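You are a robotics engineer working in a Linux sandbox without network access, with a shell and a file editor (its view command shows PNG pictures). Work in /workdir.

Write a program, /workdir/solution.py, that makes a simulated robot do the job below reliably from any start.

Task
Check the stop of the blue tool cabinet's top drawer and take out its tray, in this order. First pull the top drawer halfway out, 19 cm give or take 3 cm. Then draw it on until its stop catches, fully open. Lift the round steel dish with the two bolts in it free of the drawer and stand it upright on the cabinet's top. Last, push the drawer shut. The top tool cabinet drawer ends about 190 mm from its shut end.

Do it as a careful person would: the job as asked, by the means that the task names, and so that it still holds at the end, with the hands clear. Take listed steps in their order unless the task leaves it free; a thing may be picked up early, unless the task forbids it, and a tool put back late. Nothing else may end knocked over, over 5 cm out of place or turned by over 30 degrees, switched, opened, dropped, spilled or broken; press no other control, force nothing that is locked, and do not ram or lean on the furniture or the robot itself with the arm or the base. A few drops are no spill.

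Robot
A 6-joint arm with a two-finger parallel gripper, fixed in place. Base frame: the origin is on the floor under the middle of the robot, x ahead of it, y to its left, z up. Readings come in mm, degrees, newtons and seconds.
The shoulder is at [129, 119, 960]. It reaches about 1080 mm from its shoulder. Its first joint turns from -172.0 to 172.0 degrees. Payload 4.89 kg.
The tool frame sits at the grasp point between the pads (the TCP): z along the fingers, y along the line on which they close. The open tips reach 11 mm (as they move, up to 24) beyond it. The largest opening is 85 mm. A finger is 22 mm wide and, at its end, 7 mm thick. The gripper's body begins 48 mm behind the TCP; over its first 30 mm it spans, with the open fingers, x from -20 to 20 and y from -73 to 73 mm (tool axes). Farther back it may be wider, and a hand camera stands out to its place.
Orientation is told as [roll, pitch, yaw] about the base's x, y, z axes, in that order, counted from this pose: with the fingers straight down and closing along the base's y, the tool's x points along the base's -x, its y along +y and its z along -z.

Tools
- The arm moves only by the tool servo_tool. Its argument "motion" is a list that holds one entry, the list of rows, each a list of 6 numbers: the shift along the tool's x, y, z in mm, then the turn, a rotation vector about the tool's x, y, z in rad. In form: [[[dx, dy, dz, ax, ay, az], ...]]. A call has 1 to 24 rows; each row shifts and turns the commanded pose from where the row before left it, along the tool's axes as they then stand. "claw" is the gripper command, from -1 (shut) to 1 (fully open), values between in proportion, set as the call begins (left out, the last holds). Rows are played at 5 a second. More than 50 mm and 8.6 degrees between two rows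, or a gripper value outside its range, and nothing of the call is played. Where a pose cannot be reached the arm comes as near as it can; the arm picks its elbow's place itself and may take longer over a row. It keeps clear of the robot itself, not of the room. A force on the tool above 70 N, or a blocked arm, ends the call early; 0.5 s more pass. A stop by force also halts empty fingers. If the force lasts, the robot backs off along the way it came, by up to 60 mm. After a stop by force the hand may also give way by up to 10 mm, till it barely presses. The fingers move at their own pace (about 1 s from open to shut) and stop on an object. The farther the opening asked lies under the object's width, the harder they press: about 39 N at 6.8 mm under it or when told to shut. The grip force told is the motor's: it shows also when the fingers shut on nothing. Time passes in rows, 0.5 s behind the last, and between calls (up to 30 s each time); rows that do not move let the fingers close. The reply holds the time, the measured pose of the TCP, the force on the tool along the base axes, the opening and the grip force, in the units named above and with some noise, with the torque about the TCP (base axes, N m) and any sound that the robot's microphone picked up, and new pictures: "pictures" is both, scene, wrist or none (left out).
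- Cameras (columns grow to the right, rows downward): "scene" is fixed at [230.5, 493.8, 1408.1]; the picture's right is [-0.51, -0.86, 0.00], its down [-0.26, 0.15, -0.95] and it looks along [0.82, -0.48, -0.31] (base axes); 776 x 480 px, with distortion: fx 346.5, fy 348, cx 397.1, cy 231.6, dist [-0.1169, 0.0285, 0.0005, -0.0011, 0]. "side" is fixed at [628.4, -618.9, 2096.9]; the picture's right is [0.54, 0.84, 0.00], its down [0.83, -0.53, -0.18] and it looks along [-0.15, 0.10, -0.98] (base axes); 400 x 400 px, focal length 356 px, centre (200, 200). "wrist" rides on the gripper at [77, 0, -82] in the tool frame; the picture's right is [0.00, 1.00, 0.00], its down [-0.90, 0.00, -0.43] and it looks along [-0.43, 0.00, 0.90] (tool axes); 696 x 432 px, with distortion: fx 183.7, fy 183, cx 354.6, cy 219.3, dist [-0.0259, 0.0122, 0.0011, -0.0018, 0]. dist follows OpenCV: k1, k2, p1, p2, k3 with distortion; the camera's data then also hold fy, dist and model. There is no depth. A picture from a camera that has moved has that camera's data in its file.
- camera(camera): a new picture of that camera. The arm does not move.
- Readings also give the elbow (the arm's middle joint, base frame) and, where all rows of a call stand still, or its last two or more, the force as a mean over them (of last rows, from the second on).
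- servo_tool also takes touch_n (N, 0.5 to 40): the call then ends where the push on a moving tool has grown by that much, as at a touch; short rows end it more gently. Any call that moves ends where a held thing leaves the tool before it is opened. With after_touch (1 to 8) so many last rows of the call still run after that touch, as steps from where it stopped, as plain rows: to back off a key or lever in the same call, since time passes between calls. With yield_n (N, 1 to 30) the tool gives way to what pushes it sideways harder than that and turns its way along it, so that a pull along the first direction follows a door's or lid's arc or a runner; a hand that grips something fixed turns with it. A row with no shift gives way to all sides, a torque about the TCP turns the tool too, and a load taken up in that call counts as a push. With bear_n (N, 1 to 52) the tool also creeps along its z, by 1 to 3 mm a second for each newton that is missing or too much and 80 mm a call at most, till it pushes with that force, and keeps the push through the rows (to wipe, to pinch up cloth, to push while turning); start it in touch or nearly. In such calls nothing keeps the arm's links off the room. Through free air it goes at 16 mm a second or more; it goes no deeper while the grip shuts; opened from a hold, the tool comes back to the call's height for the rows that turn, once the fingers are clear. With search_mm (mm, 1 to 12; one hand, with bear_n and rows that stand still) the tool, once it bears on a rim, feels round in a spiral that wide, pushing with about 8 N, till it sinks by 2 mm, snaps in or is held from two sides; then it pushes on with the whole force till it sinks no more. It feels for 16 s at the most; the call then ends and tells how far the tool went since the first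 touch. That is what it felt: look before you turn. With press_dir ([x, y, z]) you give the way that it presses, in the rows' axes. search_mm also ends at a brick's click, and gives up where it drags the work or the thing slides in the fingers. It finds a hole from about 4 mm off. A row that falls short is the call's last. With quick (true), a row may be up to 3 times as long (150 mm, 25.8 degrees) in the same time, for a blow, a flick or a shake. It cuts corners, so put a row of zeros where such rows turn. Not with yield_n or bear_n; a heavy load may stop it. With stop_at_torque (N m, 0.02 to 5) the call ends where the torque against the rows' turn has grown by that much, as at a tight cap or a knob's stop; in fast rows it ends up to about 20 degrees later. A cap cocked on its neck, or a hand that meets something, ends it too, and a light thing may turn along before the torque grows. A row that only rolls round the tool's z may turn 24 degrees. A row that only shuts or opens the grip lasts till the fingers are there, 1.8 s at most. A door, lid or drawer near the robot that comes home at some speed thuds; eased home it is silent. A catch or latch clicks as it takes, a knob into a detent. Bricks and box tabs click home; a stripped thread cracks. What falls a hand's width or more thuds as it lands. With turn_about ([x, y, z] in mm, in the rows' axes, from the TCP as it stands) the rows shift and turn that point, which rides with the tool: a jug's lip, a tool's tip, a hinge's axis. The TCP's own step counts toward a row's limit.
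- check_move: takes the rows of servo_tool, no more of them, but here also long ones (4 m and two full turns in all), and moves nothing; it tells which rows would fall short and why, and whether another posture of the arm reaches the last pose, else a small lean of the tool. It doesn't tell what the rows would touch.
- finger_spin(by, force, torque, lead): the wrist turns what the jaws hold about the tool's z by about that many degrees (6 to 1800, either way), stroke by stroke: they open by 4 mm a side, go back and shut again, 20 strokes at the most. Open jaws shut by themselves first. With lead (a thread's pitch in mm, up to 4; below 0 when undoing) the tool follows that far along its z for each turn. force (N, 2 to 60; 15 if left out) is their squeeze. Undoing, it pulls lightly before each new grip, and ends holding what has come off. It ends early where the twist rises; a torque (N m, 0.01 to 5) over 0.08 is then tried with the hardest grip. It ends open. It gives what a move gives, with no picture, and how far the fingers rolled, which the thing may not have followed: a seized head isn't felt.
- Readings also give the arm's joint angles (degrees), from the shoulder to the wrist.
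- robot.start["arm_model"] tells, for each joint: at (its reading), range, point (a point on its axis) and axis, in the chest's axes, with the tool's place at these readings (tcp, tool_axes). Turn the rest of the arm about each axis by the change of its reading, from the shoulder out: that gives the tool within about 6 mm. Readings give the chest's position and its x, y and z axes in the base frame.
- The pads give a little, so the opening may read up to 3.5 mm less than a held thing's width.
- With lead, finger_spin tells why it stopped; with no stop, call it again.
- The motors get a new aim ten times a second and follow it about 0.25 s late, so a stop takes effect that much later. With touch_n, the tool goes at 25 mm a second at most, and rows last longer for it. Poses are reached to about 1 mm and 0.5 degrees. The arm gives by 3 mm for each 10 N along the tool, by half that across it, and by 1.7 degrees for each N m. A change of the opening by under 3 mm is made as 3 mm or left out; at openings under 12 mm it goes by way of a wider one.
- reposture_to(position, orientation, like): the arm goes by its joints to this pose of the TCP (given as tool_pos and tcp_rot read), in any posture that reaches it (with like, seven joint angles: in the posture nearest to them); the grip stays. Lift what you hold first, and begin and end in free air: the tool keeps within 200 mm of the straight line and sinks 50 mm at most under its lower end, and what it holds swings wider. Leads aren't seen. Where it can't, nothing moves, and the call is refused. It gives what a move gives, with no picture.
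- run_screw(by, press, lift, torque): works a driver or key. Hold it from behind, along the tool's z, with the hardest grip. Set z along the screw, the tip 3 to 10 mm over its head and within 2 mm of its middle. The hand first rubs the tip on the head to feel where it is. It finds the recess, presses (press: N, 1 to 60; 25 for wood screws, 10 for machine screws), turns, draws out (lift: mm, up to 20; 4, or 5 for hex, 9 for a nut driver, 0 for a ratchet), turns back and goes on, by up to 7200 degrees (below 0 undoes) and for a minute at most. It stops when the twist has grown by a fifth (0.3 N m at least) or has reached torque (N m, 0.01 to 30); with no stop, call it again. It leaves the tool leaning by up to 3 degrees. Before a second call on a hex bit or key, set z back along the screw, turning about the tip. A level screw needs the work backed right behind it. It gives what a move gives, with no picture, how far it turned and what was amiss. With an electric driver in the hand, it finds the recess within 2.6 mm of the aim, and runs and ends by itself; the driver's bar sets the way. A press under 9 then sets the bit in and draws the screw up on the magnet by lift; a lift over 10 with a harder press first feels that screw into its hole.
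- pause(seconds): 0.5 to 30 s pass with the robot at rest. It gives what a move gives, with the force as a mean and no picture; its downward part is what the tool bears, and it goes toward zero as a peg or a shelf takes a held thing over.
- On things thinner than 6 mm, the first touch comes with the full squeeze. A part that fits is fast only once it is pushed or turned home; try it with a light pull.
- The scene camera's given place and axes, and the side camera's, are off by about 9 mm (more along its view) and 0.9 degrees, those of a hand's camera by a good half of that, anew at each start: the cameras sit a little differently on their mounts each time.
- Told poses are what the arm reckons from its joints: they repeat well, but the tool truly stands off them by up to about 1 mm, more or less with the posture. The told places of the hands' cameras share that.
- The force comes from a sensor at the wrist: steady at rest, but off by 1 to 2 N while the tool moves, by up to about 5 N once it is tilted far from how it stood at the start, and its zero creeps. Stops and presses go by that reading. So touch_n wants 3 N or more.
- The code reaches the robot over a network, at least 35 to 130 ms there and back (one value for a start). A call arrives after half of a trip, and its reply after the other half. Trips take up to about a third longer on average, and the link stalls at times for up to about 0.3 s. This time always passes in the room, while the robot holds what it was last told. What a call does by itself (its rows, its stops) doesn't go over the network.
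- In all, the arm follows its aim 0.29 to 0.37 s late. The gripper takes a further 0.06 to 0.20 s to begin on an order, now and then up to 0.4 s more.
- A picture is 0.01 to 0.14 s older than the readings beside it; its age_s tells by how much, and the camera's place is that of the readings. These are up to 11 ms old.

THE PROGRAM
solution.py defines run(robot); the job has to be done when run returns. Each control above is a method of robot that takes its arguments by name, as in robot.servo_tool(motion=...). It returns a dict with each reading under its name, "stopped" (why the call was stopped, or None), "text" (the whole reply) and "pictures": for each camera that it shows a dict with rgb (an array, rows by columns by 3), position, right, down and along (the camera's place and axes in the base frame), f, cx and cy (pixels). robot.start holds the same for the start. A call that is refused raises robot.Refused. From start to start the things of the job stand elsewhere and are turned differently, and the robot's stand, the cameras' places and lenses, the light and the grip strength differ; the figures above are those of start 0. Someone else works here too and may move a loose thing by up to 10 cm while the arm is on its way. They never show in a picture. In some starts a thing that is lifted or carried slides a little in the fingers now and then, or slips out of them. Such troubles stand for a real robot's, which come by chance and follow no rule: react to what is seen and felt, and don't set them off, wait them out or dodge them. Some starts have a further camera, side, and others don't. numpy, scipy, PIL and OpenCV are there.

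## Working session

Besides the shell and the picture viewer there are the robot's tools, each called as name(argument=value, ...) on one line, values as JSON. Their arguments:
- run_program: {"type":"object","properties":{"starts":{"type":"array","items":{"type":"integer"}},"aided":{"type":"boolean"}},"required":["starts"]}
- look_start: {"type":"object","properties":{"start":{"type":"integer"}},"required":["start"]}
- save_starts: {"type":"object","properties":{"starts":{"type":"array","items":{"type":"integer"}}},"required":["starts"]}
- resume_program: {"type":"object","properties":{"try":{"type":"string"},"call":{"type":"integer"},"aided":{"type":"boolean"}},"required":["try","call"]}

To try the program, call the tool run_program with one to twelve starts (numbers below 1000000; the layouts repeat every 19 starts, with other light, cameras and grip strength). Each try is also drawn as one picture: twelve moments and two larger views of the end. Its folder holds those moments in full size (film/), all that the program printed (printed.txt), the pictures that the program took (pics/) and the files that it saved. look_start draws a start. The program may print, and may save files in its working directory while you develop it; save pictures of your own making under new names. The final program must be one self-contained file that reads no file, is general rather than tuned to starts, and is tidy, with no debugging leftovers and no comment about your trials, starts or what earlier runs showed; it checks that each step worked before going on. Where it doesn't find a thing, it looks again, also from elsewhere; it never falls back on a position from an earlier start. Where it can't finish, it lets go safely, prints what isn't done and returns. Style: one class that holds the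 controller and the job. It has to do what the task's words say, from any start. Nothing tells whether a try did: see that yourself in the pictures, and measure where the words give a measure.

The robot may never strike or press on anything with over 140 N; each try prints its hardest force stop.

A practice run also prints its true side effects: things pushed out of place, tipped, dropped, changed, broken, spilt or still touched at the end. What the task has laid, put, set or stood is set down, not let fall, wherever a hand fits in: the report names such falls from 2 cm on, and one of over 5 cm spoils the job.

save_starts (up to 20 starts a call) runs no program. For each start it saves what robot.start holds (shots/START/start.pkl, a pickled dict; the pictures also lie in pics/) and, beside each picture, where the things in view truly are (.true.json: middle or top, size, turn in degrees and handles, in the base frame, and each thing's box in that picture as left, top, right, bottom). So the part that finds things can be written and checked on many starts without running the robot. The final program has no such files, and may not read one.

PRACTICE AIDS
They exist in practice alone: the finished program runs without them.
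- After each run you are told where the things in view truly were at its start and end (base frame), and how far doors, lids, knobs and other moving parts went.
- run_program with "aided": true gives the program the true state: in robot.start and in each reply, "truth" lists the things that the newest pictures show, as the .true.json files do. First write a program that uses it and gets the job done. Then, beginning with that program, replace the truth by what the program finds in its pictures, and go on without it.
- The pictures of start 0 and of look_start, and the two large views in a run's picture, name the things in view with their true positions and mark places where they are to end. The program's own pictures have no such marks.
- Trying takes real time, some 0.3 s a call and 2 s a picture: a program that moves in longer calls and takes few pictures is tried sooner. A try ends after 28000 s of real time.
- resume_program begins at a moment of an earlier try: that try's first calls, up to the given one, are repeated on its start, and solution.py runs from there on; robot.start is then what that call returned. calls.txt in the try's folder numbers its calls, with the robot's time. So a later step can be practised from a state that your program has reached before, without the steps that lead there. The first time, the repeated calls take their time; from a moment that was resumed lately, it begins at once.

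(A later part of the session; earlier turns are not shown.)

```bash
cd /workdir; ls; ls dev runs; wc -l dev/*.py; cat dev/main.py
```

```text
dev
pics
runs
shots
solution.py
start0
dev:
devtail.py
e1.py
e2.py
e3.py
e4.py
e5.py
fake.py
k1.py
k2.py
kin.py
lib.py
lib2.py
main.py
stats.py
t1.py
viz.py

runs:
002_start7
003_start7
004_start7
005_start7
006_start7
007_start0
008_start1
008_start13
008_start16
008_start3
008_start4
008_start5
008_start6
008_start7
   36 dev/devtail.py
   12 dev/e1.py
   16 dev/e2.py
   18 dev/e3.py
   11 dev/e4.py
   19 dev/e5.py
    4 dev/fake.py
    7 dev/k1.py
   38 dev/k2.py
   40 dev/kin.py
   41 dev/lib.py
   32 dev/lib2.py
  772 dev/main.py
   14 dev/stats.py
   11 dev/t1.py
   41 dev/viz.py
 1112 total
"""Check the stop of the tool cabinet's top drawer, stand its parts dish on the top, shut the drawer.

Units are mm, degrees and newtons. Unless said otherwise, places are in the cabinet's frame: origin
on the floor under the middle of its top, x to the right as seen from the front, y into it, z up.
"""
import itertools

import cv2
import numpy as np
from scipy.optimize import least_squares
from scipy.spatial.transform import Rotation

X, Y, Z = np.eye(3)

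# The cabinet, with its top drawer shut.
HALF_WIDTH, HALF_DEPTH, RIM_WIDTH = 328.0, 228.0, 7.0
MAT_Z, RIM_Z = 960.0, 969.0
FACE_Y, LIP_Y, PANEL_BACK_Y = -229.0, -262.0, -213.0
PULL_TOP_Z, PULL_HEIGHT, PULL_MID_Z = 928.0, 24.0, 916.0
FLOOR_Z, HALFWAY, FULL_TRAVEL = 852.0, 190.0, 375.0

# The dish.
DISH_RADIUS, DISH_HEIGHT, DISH_FLARE = 73.0, 42.0, 18.0

# The hand.
MAX_OPENING, TIP_REACH = 85.0, 24.0
CAMERA_AT = np.array([77.0, 0.0, -82.0])
FINGERS_DOWN = np.diag([-1.0, 1.0, -1.0])


class Trouble(RuntimeError):
    """A step did not work."""


class DrawerJob:
    def __init__(self, robot):
        self.robot = robot
        self.origin, self.turn = np.zeros(3), np.eye(3)  # the cabinet's frame in the base frame
        self.cabinet_known = False
        self.mount = np.zeros(6)  # how the hand camera sits off its told place: shift, turn
        self.travel = 0.0  # how far the drawer is out
        self.dish = None  # the middle of the dish's rim
        self.read_arm(robot.start)
        self.note(robot.start)

    # ---------------------------------------------------------------- geometry

    @staticmethod
    def unit(vector):
        vector = np.asarray(vector, float)
        return vector / np.linalg.norm(vector, axis=-1, keepdims=True)

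    @staticmethod
    def heading(angle):
        """Level unit vectors at these angles from x."""
        angle = np.radians(angle)[..., None]
        return np.cos(angle) * X + np.sin(angle) * Y

    @staticmethod
    def spin(angle):
        """The turn by this angle about z."""
        return Rotation.from_euler("z", angle, degrees=True).as_matrix()

    def tool_axes(self, pointing, closing):
        z = self.unit(pointing)
        y = self.unit(closing - z * (closing @ z))
        return np.column_stack([np.cross(y, z), y, z])

    def to_base(self, points):
        return np.asarray(points, float) @ self.turn.T + self.origin

    def to_cabinet(self, points):
        return (points - self.origin) @ self.turn

    @property
    def tcp(self):
        return self.to_cabinet(self.position)

    # ---------------------------------------------------------------- the arm's model

    def read_arm(self, start):
        model = start["arm_model"]
        moving = [i for i, (low, high) in enumerate(model["range"]) if high > low]
        point, axis = np.array(model["point"])[moving], np.array(model["axis"])[moving]
        self.moving, self.limits = moving, np.array(model["range"])[moving]
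        self.shoulder = point[0] + start["chest position"]
        self.upper_arm = np.linalg.norm(np.cross(point[2] - point[1], axis[1]))
        self.forearm = np.linalg.norm(np.cross(point[3] - point[2], axis[1]))
        self.side_step = (point[4] - point[0]) @ axis[1]
        self.wrist_link = abs((point[5] - point[4]) @ axis[4])
        self.hand_length = abs((model["tcp"] - point[4]) @ axis[5])

    def chain(self, postures):
        """The joints' places, the TCP and the tool's axes in the base frame, for n postures."""
        postures = np.atleast_2d(postures)
        _, lean, bend, pitch, swing, roll = np.radians(postures).T[..., None]
        out = self.heading(postures[:, 0])
        side = np.cross(Z, out)
        elbow = self.shoulder + self.upper_arm * (np.sin(lean) * out + np.cos(lean) * Z)
        wrist = elbow + self.forearm * (np.sin(lean + bend) * out + np.cos(lean + bend) * Z)
        link = np.cos(pitch - lean - bend) * out + np.sin(pitch - lean - bend) * Z
        z = np.cos(swing) * side + np.sin(swing) * np.cross(side, link)
        y = np.cos(roll) * np.cross(link, z) + np.sin(roll) * link
        step = self.side_step * side
        centre = wrist + step + self.wrist_link * link
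        joints = [self.shoulder + step, elbow + step, elbow, wrist, wrist + step, centre]
        return joints, centre + self.hand_length * z, np.stack([np.cross(y, z), y, z], axis=-1)

    def solve(self, points, axes):
        """The elbow-up postures that put the tool at these poses; NaN where there is none."""
        points = self.to_base(np.atleast_2d(points))
        axes = np.broadcast_to(self.turn @ axes, (len(points), 3, 3))
        y, z = axes[..., 1], axes[..., 2]
        centre = points - self.hand_length * z - self.shoulder
        with np.errstate(invalid="ignore", divide="ignore"):
            bearing = np.arctan2(centre[:, 1], centre[:, 0])
            bearing -= np.arcsin(self.side_step / np.hypot(centre[:, 0], centre[:, 1]))
            out = self.heading(np.degrees(bearing))
            side = np.cross(Z, out)
            link = self.unit(np.cross(z, side))
            wrist = centre - self.wrist_link * link
            far, high = np.sum(wrist * out, 1), wrist[:, 2]
            a, b = self.upper_arm, self.forearm
            bend = np.arccos((far ** 2 + high ** 2 - a ** 2 - b ** 2) / (2 * a * b))
            lean = np.arctan2(far, high) - np.arctan2(b * np.sin(bend), a + b * np.cos(bend))
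            pitch = np.arctan2(link[:, 2], np.sum(link * out, 1)) + lean + bend
            swing = np.arccos(np.sum(z * side, 1))
            roll = np.arctan2(np.sum(y * link, 1), np.sum(y * np.cross(link, z), 1))
            middle = self.limits.mean(1)
            angles = np.degrees(np.column_stack([bearing, lean, bend, pitch, swing, roll]))
            return (angles - middle + 180) % 360 - 180 + middle

    def joint_room(self, postures):
        """Degrees left to the nearest joint limit, or to a nearly straight elbow or wrist."""
        room = np.minimum(postures - self.limits[:, 0], self.limits[:, 1] - postures).min(1)
        straight = np.minimum(postures[:, 2] - 8, 78 - abs(postures[:, 4] - 90))
        return np.nan_to_num(np.minimum(room, straight), nan=-90)

    def obstacles(self, travel):
        """Boxes (low corner, high corner) round the cabinet, its drawer, the wall and the dish."""
        boxes = [((-HALF_WIDTH, FACE_Y, 0), (HALF_WIDTH + 70, HALF_DEPTH, MAT_Z + 20)),
                 ((-3000, HALF_DEPTH, 0), (3000, 3000, 3000)),
                 ((-290, LIP_Y, 0), (290, FACE_Y, PULL_TOP_Z)),
                 ((-310, LIP_Y - travel, 835), (310, PANEL_BACK_Y - travel, PULL_TOP_Z)),
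                 ((-296, FACE_Y - travel, 835), (296, FACE_Y, FLOOR_Z + DISH_HEIGHT)),
                 ((-296, FACE_Y - travel, 835), (-290, FACE_Y, PULL_TOP_Z)),
                 ((290, FACE_Y - travel, 835), (296, FACE_Y, PULL_TOP_Z))]
        if self.dish is not None:
            reach = np.array([DISH_RADIUS, DISH_RADIUS, 0])
            boxes.append((self.dish - reach - DISH_HEIGHT * Z, self.dish + reach))
        return np.array(boxes, float)

    def clearance(self, postures, travel, fingers):
        """The least gap of the arm and hand, taken as balls, to the furniture and to the robot."""
        joints, tcp, axes = self.chain(postures)
        along = lambda a, b, n, radius: [(a + (b - a) * s, radius) for s in np.linspace(0, 1, n)]
        upper = along(joints[0], joints[1], 7, 62)
        fore = along(joints[2], joints[3], 7, 50)
        wrist = along(joints[4], joints[5], 2, 50)
        hand = [((0, 0, -190), 45), ((0, 0, -145), 45), ((0, 0, -100), 45), (CAMERA_AT, 28),
                ((0, 42, -62), 26), ((0, -42, -62), 26)]
        if fingers:
            hand += [((0, side * 46, 4), 14) for side in (-1, 0, 1)]
            hand += [((0, side * 52, -28), 18) for side in (-1, 1)]
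        hand = [(tcp + axes @ np.array(at, float), radius) for at, radius in hand]
        base = [(np.broadcast_to(self.shoulder - drop * Z, tcp.shape), radius)
                for drop, radius in ((0, 80), (100, 100), (260, 210))]
        gaps = [np.linalg.norm(a - b, axis=1) - ra - rb
                for own, other in ((hand + wrist, upper + base), (hand[2:], fore))
                for a, ra in own for b, rb in other]
        if self.cabinet_known:
            boxes = self.obstacles(travel)
            for centre, radius in upper + fore + wrist + hand:
                centre = self.to_cabinet(centre)[:, None]
                outside = centre - np.clip(centre, boxes[:, 0], boxes[:, 1])
                gaps.append(np.linalg.norm(outside, axis=2).min(1) - radius)
        return np.nan_to_num(np.min(gaps, axis=0), nan=-90)

    def ease(self, points, axes, travel=None, fingers=False):
        """How well the arm takes these poses: 1 with room to spare, 0 or less not at all."""
        postures = self.solve(points, axes)
        gap = self.clearance(postures, self.travel if travel is None else travel, fingers)
        return np.minimum(np.minimum(self.joint_room(postures) / 22, gap / 18), 1)

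    def route(self, goal):
        """Postures that lead clear of everything to the goal, or None."""
        ends = np.array([self.posture, goal])
        need = min(30, self.clearance(ends, self.travel, True).min() - 4)
        _, places, axes = self.chain(ends)
        detours = []
        for end, place, axis in zip(ends, self.to_cabinet(places), self.turn.T @ axes):
            raised = self.solve(place + [70 * Z, 160 * Z, 70 * Z - 70 * Y, -70 * Y], axis)
            tucked = np.array([end[0], 0, 80, 80, 90, end[5]])
            detours.append([[]] + [[via] for via in raised if np.isfinite(via).all()] + [[tucked]])
        routes = [np.array([ends[0], *leave, *arrive, goal])
                  for leave, arrive in itertools.product(*detours)]
        for route in sorted(routes, key=lambda r: np.abs(np.diff(r, axis=0))[:, :5].sum()):
            path = np.vstack([np.linspace(a, b, 30) for a, b in zip(route, route[1:])])
            if (self.joint_room(path).min() >= min(3, self.joint_room(ends).min())
                    and self.clearance(path, self.travel, True).min() >= max(need, 2)):
                return route
        return None

    # ---------------------------------------------------------------- moving

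    def note(self, reply):
        self.reply = reply
        self.position = np.array(reply["tool_pos"])
        self.axes = Rotation.from_euler("xyz", reply["tcp_rot"], degrees=True).as_matrix() @ FINGERS_DOWN
        self.posture = np.array(reply["joint angles"])[self.moving]
        self.opening = reply["grip_width"]

    def play(self, rows, opening=None, **options):
        """Plays the rows; tells whether they all ran."""
        if opening is not None:
            options["claw"] = 2 * opening / MAX_OPENING - 1
        rows = np.asarray(rows, float)
        for first in range(0, len(rows), 24):
            self.note(self.robot.servo_tool(motion=[rows[first:first + 24].tolist()], **options))
            if self.reply["stopped"]:
                return False
        return True

    def rows_through(self, places, axes):
        """The rows that lead from the present pose through these poses of the base frame."""
        places, axes = np.vstack([self.position, places]), np.vstack([self.axes[None], axes])
        back = axes[:-1].transpose(0, 2, 1)
        shifts = (back @ np.diff(places, axis=0)[..., None])[..., 0]
        return np.hstack([shifts, Rotation.from_matrix(back @ axes[1:]).as_rotvec()])

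    def glide(self, point, axes, step=20.0, **options):
        """Goes straight to a pose."""
        way = self.to_base(point) - self.position
        turn = Rotation.from_matrix(self.turn @ axes @ self.axes.T).as_rotvec()
        count = int(max(np.linalg.norm(way) / step, np.linalg.norm(turn) / 0.1)) + 1
        share = np.linspace(0, 1, count + 1)[1:, None]
        turned = Rotation.from_rotvec(share * turn).as_matrix() @ self.axes
        return self.play(self.rows_through(self.position + share * way, turned), **options)

    def shift(self, way, step=10.0, **options):
        """Moves on from the commanded pose without turning."""
        count = int(np.linalg.norm(way) / step) + 1
        row = np.r_[self.axes.T @ self.turn @ way / count, 0, 0, 0]
        return self.play([row] * count, **options)

    def hold_still(self, rows=3, **options):
        return self.play(np.zeros((rows, 6)), **options)

    def follow(self, route, **options):
        """Goes through free air along a route; tells whether the arm got to its end."""
        fine = np.vstack([np.linspace(a, b, 200) for a, b in zip(route, route[1:])])
        _, places, axes = self.chain(fine)
        steps = self.rows_through(places, axes)
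        cost = np.cumsum(np.maximum(np.linalg.norm(steps[:, :3], axis=1) / 38,
                                    np.linalg.norm(steps[:, 3:], axis=1) / 0.125))
        picked = np.searchsorted(cost, np.linspace(0, cost[-1], int(cost[-1]) + 2)[1:])
        done = self.play(self.rows_through(places[picked], axes[picked]), **options)
        if not done and "force" in self.reply["stopped"]:
            raise Trouble("the arm met something on its way")
        return np.abs(self.posture - route[-1]).max() < 4

    def take_best(self, plans, what, **options):
        """Goes to the first pose of the best plan that works out, and returns the plan.

        A plan is (ease, merit, point, axes, anything else).
        """
        for plan in sorted((p for p in plans if p[0] > 0.15), key=lambda p: -p[0] - p[1])[:12]:
            route = self.route(self.solve(plan[2], plan[3])[0])
            if route is not None and self.follow(route, **options):
                return plan[2:]
        raise Trouble(f"the arm finds no way to {what}")

    # ---------------------------------------------------------------- seeing

    def digest(self, picture, on_hand):
        """A picture with its colour cast taken out, as brightness and blueness."""
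        rgb = picture["rgb"].astype(np.float32)
        light = rgb.mean(2)
        grey = (np.ptp(rgb, axis=2) < 0.45 * light) & (light > 60) & (light < 235)
        level = 130.0
        if grey.sum() > 500:
            rgb /= np.median(rgb[grey] / light[grey][:, None], axis=0)
            level = float(np.clip(np.median(light[grey]), 100, 150))
        return {"light": cv2.GaussianBlur(rgb.mean(2), (0, 0), 0.7),
< truncated lines 342-531 >
...e rim that fits."""
        out = self.heading(np.arange(0, 360, 4.0))
        middle = np.array(middle, float)
        for reach, softness in ((5, 2.0), (2.5, 0.8)):
            rim = (middle + DISH_RADIUS * out, np.cross(Z, out), -out)
            points, pixels, normal, count = self.match_border(view, "light", rim, reach)
            if len(points) < 25:
                return middle, 0.0
            misses = lambda move: np.sum((self.project(view, points + [*move, 0])[0] - pixels) * normal, 1)
            move = least_squares(lambda move: self.soften(misses(move), softness), np.zeros(2)).x
            middle[:2] += move
        return middle, np.sum(abs(misses(move)) < 1.2) / max(count, 55)

    def see_dish(self, view):
        """The middle of the rim of the dish that stands in the drawer or on the top; or None."""
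        edge = DISH_RADIUS - 10
        places = [(MAT_Z, (edge - HALF_WIDTH, edge - HALF_DEPTH), (HALF_WIDTH - edge, HALF_DEPTH - edge))]
        if self.travel > HALFWAY:
            places.append((FLOOR_Z, (edge - 292, PANEL_BACK_Y - self.travel + edge), (292 - edge, FACE_Y)))
        found = [self.fit_dish(view, self.search_dish(view, floor + DISH_HEIGHT, low, high))
                 for floor, low, high in places]
        middle, share = max(found, key=lambda fit: fit[1])
        return middle if share > 0.55 else None

    def map_top(self, views):
        """A function that tells how far places on the top are from anything but bare mat."""
        cell = 4.0
        xs, ys = (np.arange(-half, half + 1, cell) for half in (HALF_WIDTH, HALF_DEPTH))
        seen = taken = np.zeros((len(ys), len(xs)), bool)
        for view in views:
            light, blue, visible = self.top_view(view, xs, ys, MAT_Z + 6)
            if visible.any():
                light = np.where(visible, light, np.median(light[visible]))
                mat = np.minimum(cv2.medianBlur(np.clip(light, 0, 255).astype(np.uint8), 21),
                                 1.5 * np.median(light))
                seen = seen | visible
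                taken = taken | visible & ((light > 1.35 * mat + 16) | (blue > 0.35 * light + 8))
        free = np.pad((seen & ~taken)[2:-2, 2:-2], 2).astype(np.uint8)
        room = cv2.distanceTransform(free, cv2.DIST_L2, cv2.DIST_MASK_PRECISE) * cell
        return lambda places: self.pick(room, (places[None, :, :2] - [xs[0], ys[0]]) / cell)[0]

    # ---------------------------------------------------------------- finding

    def find_cabinet(self):
        views = [self.digest(picture, name == "wrist")
                 for name, picture in self.robot.start["pictures"].items()]
        bearing = self.posture[0]
        lookouts = [(0, -90), (0, 90), (45, 0), (-45, 0), (90, 0), (-90, 0), (140, 0), (-140, 0)]
        for aside, roll in lookouts:
            lookout = np.array([np.clip(bearing + aside, -160, 160), -8, 62, 75, 90, roll])
            self.cabinet_known = False
            self.follow(np.array([self.posture, lookout]), opening=MAX_OPENING)
            views.append(self.look())
            if self.search_cabinet(views) < 0.45:
                continue
            self.cabinet_known = True
            try:
                close = [self.aim(MAT_Z * Z, (480, 560, 640), roll)]
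            except Trouble:
                continue
            if self.search_cabinet(close) > 0.5 and self.fit_cabinet(close) > 0.4:
                close.append(self.aim(MAT_Z * Z, (420, 500, 580), -roll or 90))
                close.append(self.aim(MAT_Z * Z - 60 * Y, (280, 360, 440), 0))
                if self.fit_cabinet(close) > 0.5:
                    return
            views += close
            self.mount = np.zeros(6)
        self.cabinet_known = False
        raise Trouble("the cabinet is not to be seen")

    def measure_drawer(self):
        for roll, distances in ((0, (260, 340, 420)), (90, (340, 420)), (-90, (420, 340))):
            travel = self.read_drawer(self.aim(np.array([0, FACE_Y - self.travel, PULL_TOP_Z]), distances, roll))
            if travel is not None:
                self.travel = max(travel, 0.0)
                return
        raise Trouble("the drawer's front is not to be seen")

    def find_dish(self, near):
        """Looks for the dish, first near a place, then all over the drawer and the top."""
        middle = np.array([0, FACE_Y - self.travel / 2, FLOOR_Z])
        for target, roll in ((near, 0), (middle, 90), (MAT_Z * Z, -90), (middle, -90), (MAT_Z * Z, 0)):
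            found = self.see_dish(self.aim(target, (260, 340, 420), roll))
            if found is not None:
                self.dish = found
                return
        raise Trouble("the dish is not to be seen standing in the drawer or on the top")

    # ---------------------------------------------------------------- the drawer

    def grip(self, width, slack, **options):
        """Shuts the fingers; tells whether they hold something of this width."""
        self.hold_still(7, opening=0, **options)
        return abs(self.opening - width) < slack

    def draw(self, goal, width, **options):
        """Takes the held drawer toward a travel until it is there, is stopped or is lost."""
        for _ in range(6):
            before = self.tcp[1]
            done = self.shift((self.travel - goal) * Y, **options)
            self.travel += before - self.tcp[1]
            if done or abs(self.opening - width) > 5 or "left the tool" not in self.reply["stopped"]:
                return

    def pull_by_lip(self):
        """Pinches the pull from above and below with a level hand and draws toward halfway."""
        plans = []
        for x, yaw, up, goal in itertools.product(range(-220, 221, 55), range(-45, 46, 15), (Z, -Z),
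                                                  (HALFWAY, 150, 115)):
            axes = self.tool_axes(self.heading(90 - yaw), up)
            at = np.array([x, LIP_Y + 1, PULL_MID_Z])
            ease = min(self.ease(at - np.outer([t, t + 25, t + 55], Y), axes, t).min()
                       for t in (self.travel, goal))
            merit = (goal - HALFWAY) / 200 - abs(x) / 2000 - abs(yaw) / 600
            plans.append((ease, merit, at - (self.travel + 55) * Y, axes, goal))
        before, axes, goal = self.take_best(plans, "the drawer's pull", opening=58)
        self.glide(before + 55 * Y, axes, step=5, touch_n=8)
        if self.grip(PULL_HEIGHT, 5, yield_n=3):
            self.draw(goal, PULL_HEIGHT, yield_n=5)
        self.hold_still(5, opening=58)
        self.shift(-55 * Y)

    def pull_by_front(self, goal):
        """Grips the drawer's front and its pull from above and draws to a travel, or to the stop.

        Tells whether the drawer was stopped there.
        """
        plans = []
        width, rise = PANEL_BACK_Y - LIP_Y, 70 * Z
        for x, closing, tilt in itertools.product(range(-220, 221, 55), (Y, -Y), (0, -20, 20)):
            axes = self.tool_axes(self.heading(tilt) @ Y * X - self.heading(tilt) @ X * Z, closing)
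            at = np.array([x, LIP_Y + width / 2, PULL_TOP_Z - 2])
            ease = min(self.ease([at - t * Y, at - t * Y + rise], axes, t).min()
                       for t in np.linspace(self.travel, goal, 3))
            plans.append((ease, -abs(x) / 1500 - abs(tilt) / 100, at - self.travel * Y + rise, axes))
        above, axes = self.take_best(plans, "the drawer's front", opening=78)
        stopped = False
        if self.glide(above - rise, axes, step=5, touch_n=8) and self.grip(width, 6, yield_n=3):
            if goal < FULL_TRAVEL:
                self.draw(goal, width, yield_n=5)
            else:
                self.draw(goal - 20, width, yield_n=5)
                self.draw(goal + 15, width, step=3, touch_n=16)
                stopped = "force" in (self.reply["stopped"] or "") and abs(self.opening - width) < 6
        self.hold_still(4, opening=78)
        self.shift(rise)
        return stopped

    def open_halfway(self):
        for _ in range(5):
            if self.travel < 100:
                self.pull_by_lip()
            else:
                self.pull_by_front(HALFWAY)
            self.measure_drawer()
            if abs(self.travel - HALFWAY) < 12:
                return
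        raise Trouble(f"the drawer stays {self.travel:.0f} mm out")

    def open_fully(self):
        for _ in range(3):
            caught = self.pull_by_front(FULL_TRAVEL)
            self.measure_drawer()
            if caught and abs(self.travel - FULL_TRAVEL) < 10:
                return
        raise Trouble(f"the drawer is {self.travel:.0f} mm out and its stop was not felt")

    def push_shut(self):
        """Pushes the pull with the shut fingertips and eases the drawer home; tells whether it came."""
        plans = []
        for x, slant, roll in itertools.product(range(-220, 221, 55), (30, 15), (0, 90, -90)):
            pointing = np.sin(np.radians(slant)) * Y - np.cos(np.radians(slant)) * Z
            axes = self.tool_axes(pointing, -X) @ self.spin(roll)
            tip = axes @ [0, 0, TIP_REACH] + (7 if roll else 11) * np.cross(X, pointing)
            at = np.array([x, LIP_Y, PULL_MID_Z - 1]) - tip
            ease = min(self.ease([at - t * Y, at - (t + 25) * Y + 60 * Z], axes, t).min()
                       for t in np.linspace(0, self.travel, 4))
            merit = -abs(x) / 1500 - abs(roll) / 600 + slant / 300
            plans.append((ease, merit, at - (self.travel + 25) * Y + 60 * Z, axes, at))
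        above, axes, home = self.take_best(plans, "the drawer's pull", opening=0)
        came = False
        if self.glide(above - 60 * Z, axes, step=5, touch_n=8):
            if self.glide(home - 20 * Y, axes, step=8, touch_n=30):
                came = not self.shift(32 * Y, step=2, touch_n=12) and abs(self.tcp[1] - home[1]) < 8
            self.travel = max(home[1] - self.tcp[1], 0.0)
        self.shift(-25 * Y)
        self.shift(60 * Z, step=20)
        return came

    def shut_drawer(self):
        for _ in range(3):
            came = self.push_shut()
            self.measure_drawer()
            if came and self.travel < 6:
                return
        raise Trouble(f"the drawer stays {self.travel:.0f} mm out")

    # ---------------------------------------------------------------- the dish

    def wall_grip(self, side, flip):
        """The TCP, from the rim's middle, and the axes for a grip on the dish's wall at this side."""
        out, flare = self.heading(side), np.radians(DISH_FLARE)
        axes = self.tool_axes(-np.sin(flare) * out - np.cos(flare) * Z, flip * out)
        return (DISH_RADIUS - 1.5) * out + 2 * axes[:, 2], axes

    def carry_way(self, spot):
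        """Where the rim's middle goes from the drawer to a spot: clear of the top, up, across, down."""
        clear = np.array([self.dish[0], min(self.dish[1], FACE_Y - DISH_RADIUS - 30), self.dish[2] + 15])
        high = MAT_Z + DISH_HEIGHT + 38
        return np.array([self.dish + 15 * Z, clear, [*clear[:2], high], [*spot[:2], high], spot])

    def plan_carry(self, room, shunned):
        """Plans for take_best that grip the dish's wall and reach a free spot on the top."""
        spots = np.array([[x, y, MAT_Z + DISH_HEIGHT] for x in range(-240, 241, 10) for y in range(-140, 141, 10)])
        spare = room(spots) - DISH_RADIUS
        merits = np.minimum(spare, 30) / 40 - np.linalg.norm(spots - self.dish, axis=1) / 600
        spots, merits = spots[spare > 8], merits[spare > 8]
        if not len(spots):
            raise Trouble("there is no room for the dish on the top")
        plans = []
        for side, flip in itertools.product(range(0, 360, 15), (1, -1)):
            offset, axes = self.wall_grip(side, flip)
            back = -70 * axes[:, 2]
            finger = self.dish + (DISH_RADIUS + 20) * self.heading(side)
            if abs(finger[0]) > 275 or not PANEL_BACK_Y - self.travel + 18 < finger[1] < FACE_Y - 25:
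                continue
            taking = self.ease(np.vstack([self.dish + back, self.carry_way(spots[0])[:3]]) + offset, axes).min()
            if taking <= 0:
                continue
            placing = np.minimum(self.ease(spots + offset, axes), self.ease(spots + offset + back, axes))
            placing[room(spots + offset) < 18] = -9
            best = np.argmax(placing + merits)
            merit = merits[best] - 2 * sum(abs((side - other + 180) % 360 - 180) < 25 for other in shunned)
            plans.append((min(taking, placing[best]), merit, self.dish + offset + back, axes,
                          side, offset, spots[best]))
        return plans

    def holds_dish(self):
        return 2.5 < self.opening < 11

    def move_dish(self, shunned):
        """One attempt to take the dish from the drawer to the top."""
        room = self.map_top([self.aim(MAT_Z * Z - 80 * Y, (300, 380, 460), 0)])
        _, axes, side, offset, spot = self.take_best(self.plan_carry(room, shunned), "the dish", opening=26)
        back = -axes[:, 2]
        found = self.see_dish(self.look())
        if found is None or np.linalg.norm(found - self.dish) > 15:
            return
        self.dish = found
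        self.glide(found + offset + 30 * back, axes, step=15)
        reached = self.glide(found + offset, axes, step=3, touch_n=5)
        if (reached or (self.tcp - found - offset) @ back < 4) and self.grip(6, 3.5):
            way = self.carry_way(spot)
            for leg in np.diff([found, *way[:-1]], axis=0):
                self.shift(leg, step=12)
                self.carried()
                if not self.holds_dish():
                    break
            else:
                self.shift(-55 * Z, step=2, touch_n=4)
                self.dish = spot
        else:
            shunned.append(side)
        self.hold_still(4, opening=26)
        self.shift(70 * back)

    def carried(self):
        pass

    def stand_dish_on_top(self):
        shunned = []
        near = np.array([0, FACE_Y - self.travel / 2, FLOOR_Z])
        for _ in range(8):
            self.find_dish(near)
            if self.dish[2] > MAT_Z:
                return
            self.move_dish(shunned)
            near = self.dish
        raise Trouble("the dish could not be taken")

    # ---------------------------------------------------------------- the job

    def work(self):
        steps = [("find the cabinet", self.find_cabinet),
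                 ("pull the drawer halfway out", self.open_halfway),
                 ("draw the drawer to its stop", self.open_fully),
                 ("stand the dish on the top", self.stand_dish_on_top),
                 ("push the drawer shut", self.shut_drawer)]
        for index, (name, step) in enumerate(steps):
            try:
                step()
            except (Trouble, self.robot.Refused) as trouble:
                print(f"Not done: {', '.join(name for name, _ in steps[index:])} ({trouble}).")
                return
            print(f"Done: {name}.")


def run(robot):
    DrawerJob(robot).work()
```

```bash
cd /workdir; sed -n 278,482p dev/main.py
```

```text
        light = rgb.mean(2)
        grey = (np.ptp(rgb, axis=2) < 0.45 * light) & (light > 60) & (light < 235)
        level = 130.0
        if grey.sum() > 500:
            rgb /= np.median(rgb[grey] / light[grey][:, None], axis=0)
            level = float(np.clip(np.median(light[grey]), 100, 150))
        return {"light": cv2.GaussianBlur(rgb.mean(2), (0, 0), 0.7),
                "blue": cv2.GaussianBlur(rgb[..., 2] - rgb[..., 0], (0, 0), 0.7),
                "level": level, "place": np.array(picture["position"], float),
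                "axes": np.column_stack([picture["right"], picture["down"], picture["along"]]),
                "focal": np.array([picture["f"], picture.get("fy", picture["f"])]),
                "centre": np.array([picture["cx"], picture["cy"]]) - 0.5,
                "dist": np.array(picture.get("dist", np.zeros(5)), float),
                "hand": (self.position, self.axes, self.opening) if on_hand else None}

    def look(self, camera="wrist"):
        return self.digest(self.robot.camera(camera=camera)["pictures"][camera], camera == "wrist")

    def camera_pose(self, view):
        """The camera's place and axes in the base frame."""
        if view["hand"] is None:
            return view["place"], view["axes"]
        tilt = Rotation.from_rotvec(self.mount[3:], degrees=True).as_matrix()
        return view["place"] + view["axes"] @ self.mount[:3], view["axes"] @ tilt

    def project(self, view, points):
        """The pixels of these points, and whether each is in the picture and not behind the hand."""
        place, axes = self.camera_pose(view)
        points = self.to_base(points)
        seen = (points - place) @ axes
        ahead = seen[..., 2] > 0.35 * np.linalg.norm(seen, axis=-1)
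        x, y = np.moveaxis(seen[..., :2] / np.where(ahead, seen[..., 2], 1e9)[..., None], -1, 0)
        k1, k2, p1, p2, k3 = view["dist"]
        r2 = x * x + y * y
        gain = 1 + r2 * (k1 + r2 * (k2 + r2 * k3))
        bent = np.stack([x * gain + 2 * p1 * x * y + p2 * (r2 + 2 * x * x),
                         y * gain + 2 * p2 * x * y + p1 * (r2 + 2 * y * y)], axis=-1)
        pixels = bent * view["focal"] + view["centre"]
        size = np.array(view["light"].shape[::-1])
        visible = ahead & ((pixels > 2) & (pixels < size - 3)).all(-1)
        if view["hand"] is not None:
            position, tool, opening = view["hand"]
            eye, sight = (place - position) @ tool, (points - place) @ tool
            share = (14 - eye[0]) / np.minimum(sight[..., 0], -1e-6)
            across, beyond = abs(eye[1] + share * sight[..., 1]), eye[2] + share * sight[..., 2]
            tips = TIP_REACH - 13 * (opening / MAX_OPENING) ** 2
            visible &= (beyond > tips + 6) | (across > opening / 2 + 14 + 0.7 * (tips - beyond))
        return pixels, visible

    @staticmethod
    def pick(image, pixels):
        pixels = pixels.astype(np.float32)
        return cv2.remap(image, pixels[..., 0], pixels[..., 1], cv2.INTER_LINEAR,
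                         borderMode=cv2.BORDER_REPLICATE)

    def top_view(self, view, xs, ys, height):
        """Brightness, blueness and visibility on a level grid, rows along y."""
        grid = np.stack([*np.meshgrid(xs, ys), np.full((len(ys), len(xs)), height)], axis=-1)
        pixels, visible = self.project(view, grid)
        return self.pick(view["light"], pixels), self.pick(view["blue"], pixels), visible

    def search_cabinet(self, views):
        """Puts the cabinet's frame where a black mat in a blue rim fits best; returns the fit."""
        self.origin, self.turn = np.zeros(3), np.eye(3)
        cell = 10.0
        grid = np.arange(-1800, 1801, cell)
        mats, blues, weights = [], [], []
        for view in views:
            light, blue, visible = self.top_view(view, grid, grid, (MAT_Z + RIM_Z) / 2)
            blue = np.clip((blue / (light + 10) - 0.2) / 0.25, 0, 1)
            dark = np.clip((0.52 - light / view["level"]) / 0.12, -1, 1)
            mats.append(visible * np.minimum(dark, 1 - 2 * blue))
            blues.append(visible * blue)
            weights.append(visible)
        weight = np.maximum(np.sum(weights, 0), 1)
        mat = (np.sum(mats, 0) / weight).astype(np.float32)
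        blue = cv2.dilate((np.sum(blues, 0) / weight).astype(np.float32), np.ones((3, 3)))
        near = np.arange(-480, 481, cell)
        around = np.stack([*np.meshgrid(near, near), np.zeros((len(near),) * 2)], axis=-1)
        best = (-np.inf, None, None)
        for angle in np.arange(0, 180, 3.0):
            edge = (abs(around @ self.spin(angle))[..., :2] - [HALF_WIDTH, HALF_DEPTH]).max(-1)
            inside, rim, outside = edge < -15, abs(edge + 3) < 8, (edge > 5) & (edge < 60)
            shape = inside / inside.sum() - outside / outside.sum()
            fit = (cv2.matchTemplate(mat, shape.astype(np.float32), cv2.TM_CCORR)
                   + cv2.matchTemplate(blue, (2 * rim / rim.sum()).astype(np.float32), cv2.TM_CCORR))
            _, score, _, (column, row) = cv2.minMaxLoc(fit)
            if score > best[0]:
                best = (score, angle, np.array([grid[column], grid[row], 0]) - near[0] * (X + Y))
        score, angle, self.origin = best
        self.turn = self.spin(angle)
        if self.to_cabinet(self.shoulder)[1] > 0:
            self.turn = self.spin(angle + 180)
        return score / 4

    def outline(self, view):
        """Points on the borders of the rim's blue paint, with the way along and the way into it."""
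        eye = self.to_cabinet(self.camera_pose(view)[0])
        points, alongs, inwards = [], [], []
        for out, half, length in ((X, HALF_WIDTH, HALF_DEPTH), (-X, HALF_WIDTH, HALF_DEPTH),
                                  (Y, HALF_DEPTH, HALF_WIDTH), (-Y, HALF_DEPTH, HALF_WIDTH)):
            along = np.cross(Z, out)
            inner = half - RIM_WIDTH
            borders = [(inner, RIM_Z if eye @ out > inner else MAT_Z, out)]
            if eye @ out < half - 15:
                borders.append((half, RIM_Z, -out))
            for distance, height, into_paint in borders:
                for s in np.linspace(30 - length, length - 30, 40):
                    points.append(distance * out + s * along + height * Z)
                    alongs.append(along)
                    inwards.append(into_paint)
        return np.array(points), np.array(alongs), np.array(inwards)

    def match_border(self, view, channel, border, reach):
        """Finds, within so many pixels of each point of a border, where the channel rises inward."""
        points, alongs, inwards = border
        pixels, visible = self.project(view, points)
        normal = self.unit(self.project(view, points + alongs)[0] - pixels + 1e-9)[:, ::-1] * [1, -1]
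        normal *= np.sign(np.sum((self.project(view, points + inwards)[0] - pixels) * normal, 1))[:, None]
        offsets = np.arange(-reach - 1, reach + 1.01, 0.25)
        profile = self.pick(view[channel], pixels[:, None] + offsets[:, None] * normal[:, None])
        rise = profile[:, 8:] - profile[:, :-8]
        peak = rise.argmax(1)
        found = visible & (rise.max(1) > 8) & (peak > 0) & (peak < rise.shape[1] - 1)
        pixels = pixels + offsets[peak + 4][:, None] * normal
        return points[found], pixels[found], normal[found], visible.sum()

    @staticmethod
    def soften(misses, softness):
        """Residuals whose squares count for little once they are far beyond the softness."""
        return np.sign(misses) * np.sqrt(np.log1p((misses / softness) ** 2))

    def fit_cabinet(self, views):
        """Refines the cabinet's frame and the hand camera's seat; returns the share that fits."""
        def misses(values):
            self.origin, self.turn, self.mount = np.r_[values[:2], 0], self.spin(values[2]), values[3:]
            return np.concatenate([np.sum((self.project(view, points)[0] - pixels) * normal, 1)
                                   for view, (points, pixels, normal, _) in zip(views, matches)])

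        def cost(values):
            return np.r_[self.soften(misses(values), softness), 2 * values[3:6] / 5.0, 2 * values[6:] / 0.5]

        values = np.r_[self.origin[:2], np.degrees(np.arctan2(self.turn[1, 0], self.turn[0, 0])), self.mount]
        for reach, softness in ((14, 4.0), (8, 2.0), (4, 1.0), (2.5, 0.6)):
            matches = [self.match_border(view, "blue", self.outline(view), reach) for view in views]
            if sum(len(match[0]) for match in matches) < 60:
                return 0.0
            values = least_squares(cost, values, max_nfev=20).x
        return np.sum(abs(misses(values)) < 1) / sum(match[3] for match in matches)

    def aim(self, target, distances, roll):
        """Points the hand, and with it the camera, at a target from the robot's side."""
        home = self.to_cabinet(self.shoulder) - target
        bearing = np.degrees(np.arctan2(home[1], home[0]))
        plans = []
        for distance, slant, aside in itertools.product(distances, range(0, 61, 10), (0, -25, 25)):
            back = self.heading(bearing + aside)
            pointing = -np.sin(np.radians(slant)) * back - np.cos(np.radians(slant)) * Z
            axes = self.tool_axes(pointing, np.cross(back, Z)) @ self.spin(roll)
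            point = target - distance * pointing
            merit = -slant / 120 - abs(aside) / 400 - abs(distance - distances[0]) / 600
            plans.append((self.ease(point, axes, fingers=True)[0], merit, point, axes))
        self.take_best(plans, "look", opening=MAX_OPENING)
        return self.look()

    def read_drawer(self, view):
        """How far the drawer is out, by where its blue front meets the bright pull; or None."""
        ys = np.arange(FACE_Y + 40, FACE_Y - FULL_TRAVEL - 60, -1.0)
        light, blue, visible = self.top_view(view, np.arange(-260, 261, 10.0), ys, PULL_TOP_Z)
        paint = np.clip(blue / (light + 10) / 0.5, 0, 1)
        band = lambda image, start, end: np.mean([np.roll(image, -i, 0) for i in range(start, end)], 0)
        edge = (band(paint, -10, 0) - band(paint, 0, 10)) * (band(light, 6, 28) > 0.55 * view["level"])
        seen = band(visible, -10, 28) == 1
        score = np.sum(edge * seen, 1) / np.maximum(seen.sum(1), 15)
        score[:20] = score[-30:] = 0
        if score.max() < 0.25:
            return None
        first = np.argmax(score > 0.6 * score.max())
        return FACE_Y - ys[first + score[first:first + 12].argmax()]

    def search_dish(self, view, height, low, high):
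        """The middle of the best bright disc of the dish's size within a level box."""
        cell, border = 2.0, DISH_RADIUS + 7
        xs, ys = (np.arange(low[i] - border, high[i] + border + cell, cell) for i in (0, 1))
        light, _, visible = self.top_view(view, xs, ys, height)
        slope = np.stack(np.gradient(cv2.GaussianBlur(np.log(light + 15), (0, 0), 0.8))[::-1], -1)
        slope *= visible[..., None] / (np.linalg.norm(slope, axis=-1, keepdims=True) + 0.04)
        near = np.arange(-border, border + 1, cell)
        out = np.stack(np.meshgrid(near, near), -1)
        ring = np.exp(-((np.linalg.norm(out, axis=-1) - DISH_RADIUS) / 2.5) ** 2)
        kernel = -out / DISH_RADIUS * ring[..., None] / ring.sum()
        fit = cv2.matchTemplate(slope.astype(np.float32), kernel.astype(np.float32), cv2.TM_CCORR)
        column, row = cv2.minMaxLoc(fit)[3]
        return np.array([xs[column] + border, ys[row] + border, height])

    def fit_dish(self, view, middle):
        """Refines the middle of the dish's rim; returns it with the share of the rim that fits."""
        out = self.heading(np.arange(0, 360, 4.0))
        middle = np.array(middle, float)
        for reach, softness in ((5, 2.0), (2.5, 0.8)):
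            rim = (middle + DISH_RADIUS * out, np.cross(Z, out), -out)
            points, pixels, normal, count = self.match_border(view, "light", rim, reach)
            if len(points) < 25:
                return middle, 0.0
            misses = lambda move: np.sum((self.project(view, points + [*move, 0])[0] - pixels) * normal, 1)
```

```bash
cd /workdir; cat dev/devtail.py dev/kin.py dev/fake.py dev/viz.py; ls runs/008_start1; cat shots/1/pics/*scene*.true.json | head -80
```

```text
# ---- development logging only
import pickle, time, functools
np.set_printoptions(precision=1,suppress=True,linewidth=220)
class Dev(DrawerJob):
    n=0
    def note(self, r):
        super().note(r)
    def play(self, rows, opening=None, **o):
        ok=super().play(rows, opening, **o); r=self.reply
        ex=[l for l in r['text'].split('\n') if not l.startswith(('clock','tool_pos','elbow','chest','joint','tcp_rot','ft_','wrist_t','grip_w','finger_f','truth','mean'))]
        print(f"   t{r['clock']:.0f} n{len(rows)} {o} p",self.tcp,'F',self.turn.T@r['ft_force'],'w',self.opening,r['finger_force'],'q',self.posture.round().astype(int),[e[:110] for e in ex] or '')
        return ok
    def look(self, camera='wrist'):
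        r=self.robot.camera(camera=camera); P=r['pictures'][camera]; Dev.n+=1
        pickle.dump(dict(P=dict(P),hand=(self.position,self.axes,self.opening),origin=self.origin,turn=self.turn,mount=self.mount,travel=self.travel,dish=self.dish,truth=r.get('truth')),open(f'v{Dev.n:02d}.pkl','wb'))
        tr=[(t['name'][:6],t.get('now',''),self.to_cabinet(np.array(t['centre'])),t.get('tilt','')) for t in r.get('truth') or [] if t['name'] in('steel parts dish','top tool cabinet drawer')]
        print(f'  look v{Dev.n:02d}',tr or '')
        return self.digest(P,camera=='wrist')
    def carried(self):
        self.look()
def _wrap(name):
    f=getattr(DrawerJob,name)
    def g(self,*a,**k):
        t=time.process_time(); r=f(self,*a,**k)
        extra=''
        if name in('search_cabinet','fit_cabinet'): extra=f'origin {self.origin} yaw {np.degrees(np.arctan2(self.turn[1,0],self.turn[0,0])):.2f} mount {self.mount.round(2).tolist()}'
        if name=='take_best': extra=f'{a[1]} best {sorted([(round(float(p[0]),2),round(float(p[1]),2)) for p in a[0]],key=lambda p:-p[0]-p[1])[:1]}'; r2=[x for x in r if np.ndim(x)<2]+[r[1][:,2]*100]
        else: r2=r
        print(f' {name} ->',r2,extra,f'({time.process_time()-t:.1f}s)')
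        return r
    setattr(Dev,name,g)
for _n in ('search_cabinet','fit_cabinet','read_drawer','see_dish','fit_dish','take_best'): _wrap(_n)
def run(robot):
    Dev(robot).work()
import pickle, json, numpy as np
from scipy.spatial.transform import Rotation as Rot
def load(i):
    d=pickle.load(open(f'/workdir/shots/{i}/start.pkl','rb'))
    th={}
    for c in d['pictures']:
        for t in json.load(open(f'/workdir/shots/{i}/pics/000_{c}.true.json'))['things']: th[t['name']]=t
    return d,th
class Arm:
    def __init__(s,d):
        m=d['arm_model']; s.q0=np.array(m['at']); s.rng=np.array(m['range'])
        s.P=np.array(m['point'])+d['chest position']; s.A=np.array(m['axis']); s.tcp=np.array(m['tcp'])+d['chest position']
        s.R=Rot.from_matrix(np.array(m['tool_axes']).T).as_matrix()
    def fk(s,q):
        R=np.eye(3); t=np.zeros(3); P=[];A=[]
        for i in range(7):
            P.append(R@s.P[i]+t); A.append(R@s.A[i])
            r=Rot.from_rotvec(s.A[i]*np.radians(q[i]-s.q0[i])).as_matrix()
            t=t+R@(s.P[i]-r@s.P[i]); R=R@r
        return R@s.tcp+t,R@s.R,np.array(P),np.array(A)
    def ik(s,p,R,q,n=30):
        q=np.array(q,float)
        for _ in range(n):
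            pp,RR,P,A=s.fk(q)
            e=np.r_[p-pp,300*Rot.from_matrix(R@RR.T).as_rotvec()]
            if np.linalg.norm(e)<0.3: break
            J=np.vstack([np.cross(A,pp-P).T,300*A.T])
            dq=np.degrees(J.T@np.linalg.solve(J@J.T+25*np.eye(6),e))
            dq*=min(1,15/max(abs(dq).max(),1e-9))
            q=np.clip(q+dq,s.rng[:,0],s.rng[:,1])
        return q,np.linalg.norm(e)
    def path(s,q,p,R,n=12):
        p0,R0,_,_=s.fk(q); rv=Rot.from_matrix(R@R0.T).as_rotvec(); worst=0; qs=[]
        for k in range(1,n+1):
            q,e=s.ik(p0+(p-p0)*k/n,Rot.from_rotvec(rv*k/n).as_matrix()@R0,q); worst=max(worst,e); qs.append(q)
        return q,worst,np.array(qs)
def cab(th):
    t=th['tool cabinet top']; y=np.radians(t['yaw']); 
    ex=np.array([np.cos(y),np.sin(y),0]); out=np.array([np.sin(y),-np.cos(y),0])
    return np.array(t['top']),ex,out
import sys; sys.path.insert(0,'/workdir/dev')
from kin import *
class Fake:
    def __init__(s,d): s.start=d
import pickle, numpy as np, cv2
np.set_printoptions(precision=1,suppress=True,linewidth=200)
def K(P): return np.array([[P['f'],0,P['cx']],[0,P.get('fy',P['f']),P['cy']],[0,0,1]])
def Rc(P): return np.column_stack([P['right'],P['down'],P['along']])
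def ray(P,uv):
    n=cv2.undistortPointsIter(np.array(uv,float).reshape(-1,1,2),K(P),np.array(P.get('dist',np.zeros(5)),float),None,None,(3,40,1e-9)).reshape(-1,2)
    return np.c_[n,np.ones(len(n))]@Rc(P).T
def cray(P,uv):
    return P['C'].T@(P['position']-P['c']), ray(P,uv)@P['C']
def tri(obs):
    A=np.zeros((3,3));b=np.zeros(3);L=[]
    for P,uv in obs:
        o,d=cray(P,uv); d=d[0]/np.linalg.norm(d[0]); M=np.eye(3)-np.outer(d,d); A+=M;b+=M@o;L.append((M,o))
    x=np.linalg.solve(A,b); return x,np.array([np.linalg.norm(M@(x-o)) for M,o in L])
def onplane(P,uv,ax,val):
    o,d=cray(P,uv); return o+d*((val-o[ax])/d[:,ax])[:,None]
def proj(P,X):
    X=np.array(X,float).reshape(-1,3)@P['C'].T+P['c']
    c=(X-P['position'])@Rc(P)
    return cv2.projectPoints(c,np.zeros(3),np.zeros(3),K(P),np.array(P.get('dist',np.zeros(5)),float))[0].reshape(-1,2)
def rect(P,ax,val,ur,vr,res=0.25,grid=10):
    """view rectified onto a plane of the cabinet frame"""
    a,b=[i for i in range(3) if i!=ax]
    U,V=np.meshgrid(np.arange(ur[0],ur[1],res),np.arange(vr[1],vr[0],-res))
    X=np.zeros(U.shape+(3,)); X[...,ax]=val; X[...,a]=U; X[...,b]=V
    uv=proj(P,X).reshape(U.shape+(2,)).astype(np.float32)
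    im=cv2.remap(P['rgb'],uv[...,0],uv[...,1],cv2.INTER_CUBIC)
    if grid:
        ov=im.copy()
        for u in range(int(np.ceil(ur[0]/grid))*grid,ur[1],grid):
            x=int((u-ur[0])/res); cv2.line(ov,(x,0),(x,im.shape[0]),(255,255,0),1)
            if u%(2*grid)==0: cv2.putText(im,str(u),(x-14,12),0,0.38,(255,0,0),1); cv2.putText(ov,str(u),(x-14,12),0,0.38,(255,0,0),1)
        for v in range(int(np.ceil(vr[0]/grid))*grid,vr[1],grid):
            y=int((vr[1]-v)/res); cv2.line(ov,(0,y),(im.shape[1],y),(255,255,0),1)
            if v%(2*grid)==0: cv2.putText(im,str(v),(0,y+4),0,0.38,(255,0,0),1); cv2.putText(ov,str(v),(0,y+4),0,0.38,(255,0,0),1)
        im=cv2.addWeighted(im,0.75,ov,0.25,0)
    return im
def ld(run,n):
    import glob
    return pickle.load(open(glob.glob(f'/workdir/runs/{run}*/{n}.pkl')[0],'rb'))
def save(im,n='z'): cv2.imwrite(f'/workdir/pics/{n}.png',np.ascontiguousarray(im[:,:,::-1]))
calls.txt
film
film.png
pics
printed.txt
solution.py
v01.pkl
v02.pkl
v03.pkl
v04.pkl
v05.pkl
v06.pkl
{"time_s": 0.0, "things": [{"name": "top tool cabinet drawer", "centre": [163.0, 897.0, 872.0], "handles": [[278.0, 782.0, 912.0]], "moves": "slides", "axis": [0.71, -0.71, 0.0], "now": 0.0, "shut_open": [0.0, 375.0], "box": [422, 233, 736, 487]}, {"name": "tool cabinet top", "top": [93.0, 967.0, 960.0], "size": [656.0, 436.0], "yaw": 45.0}]}
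```

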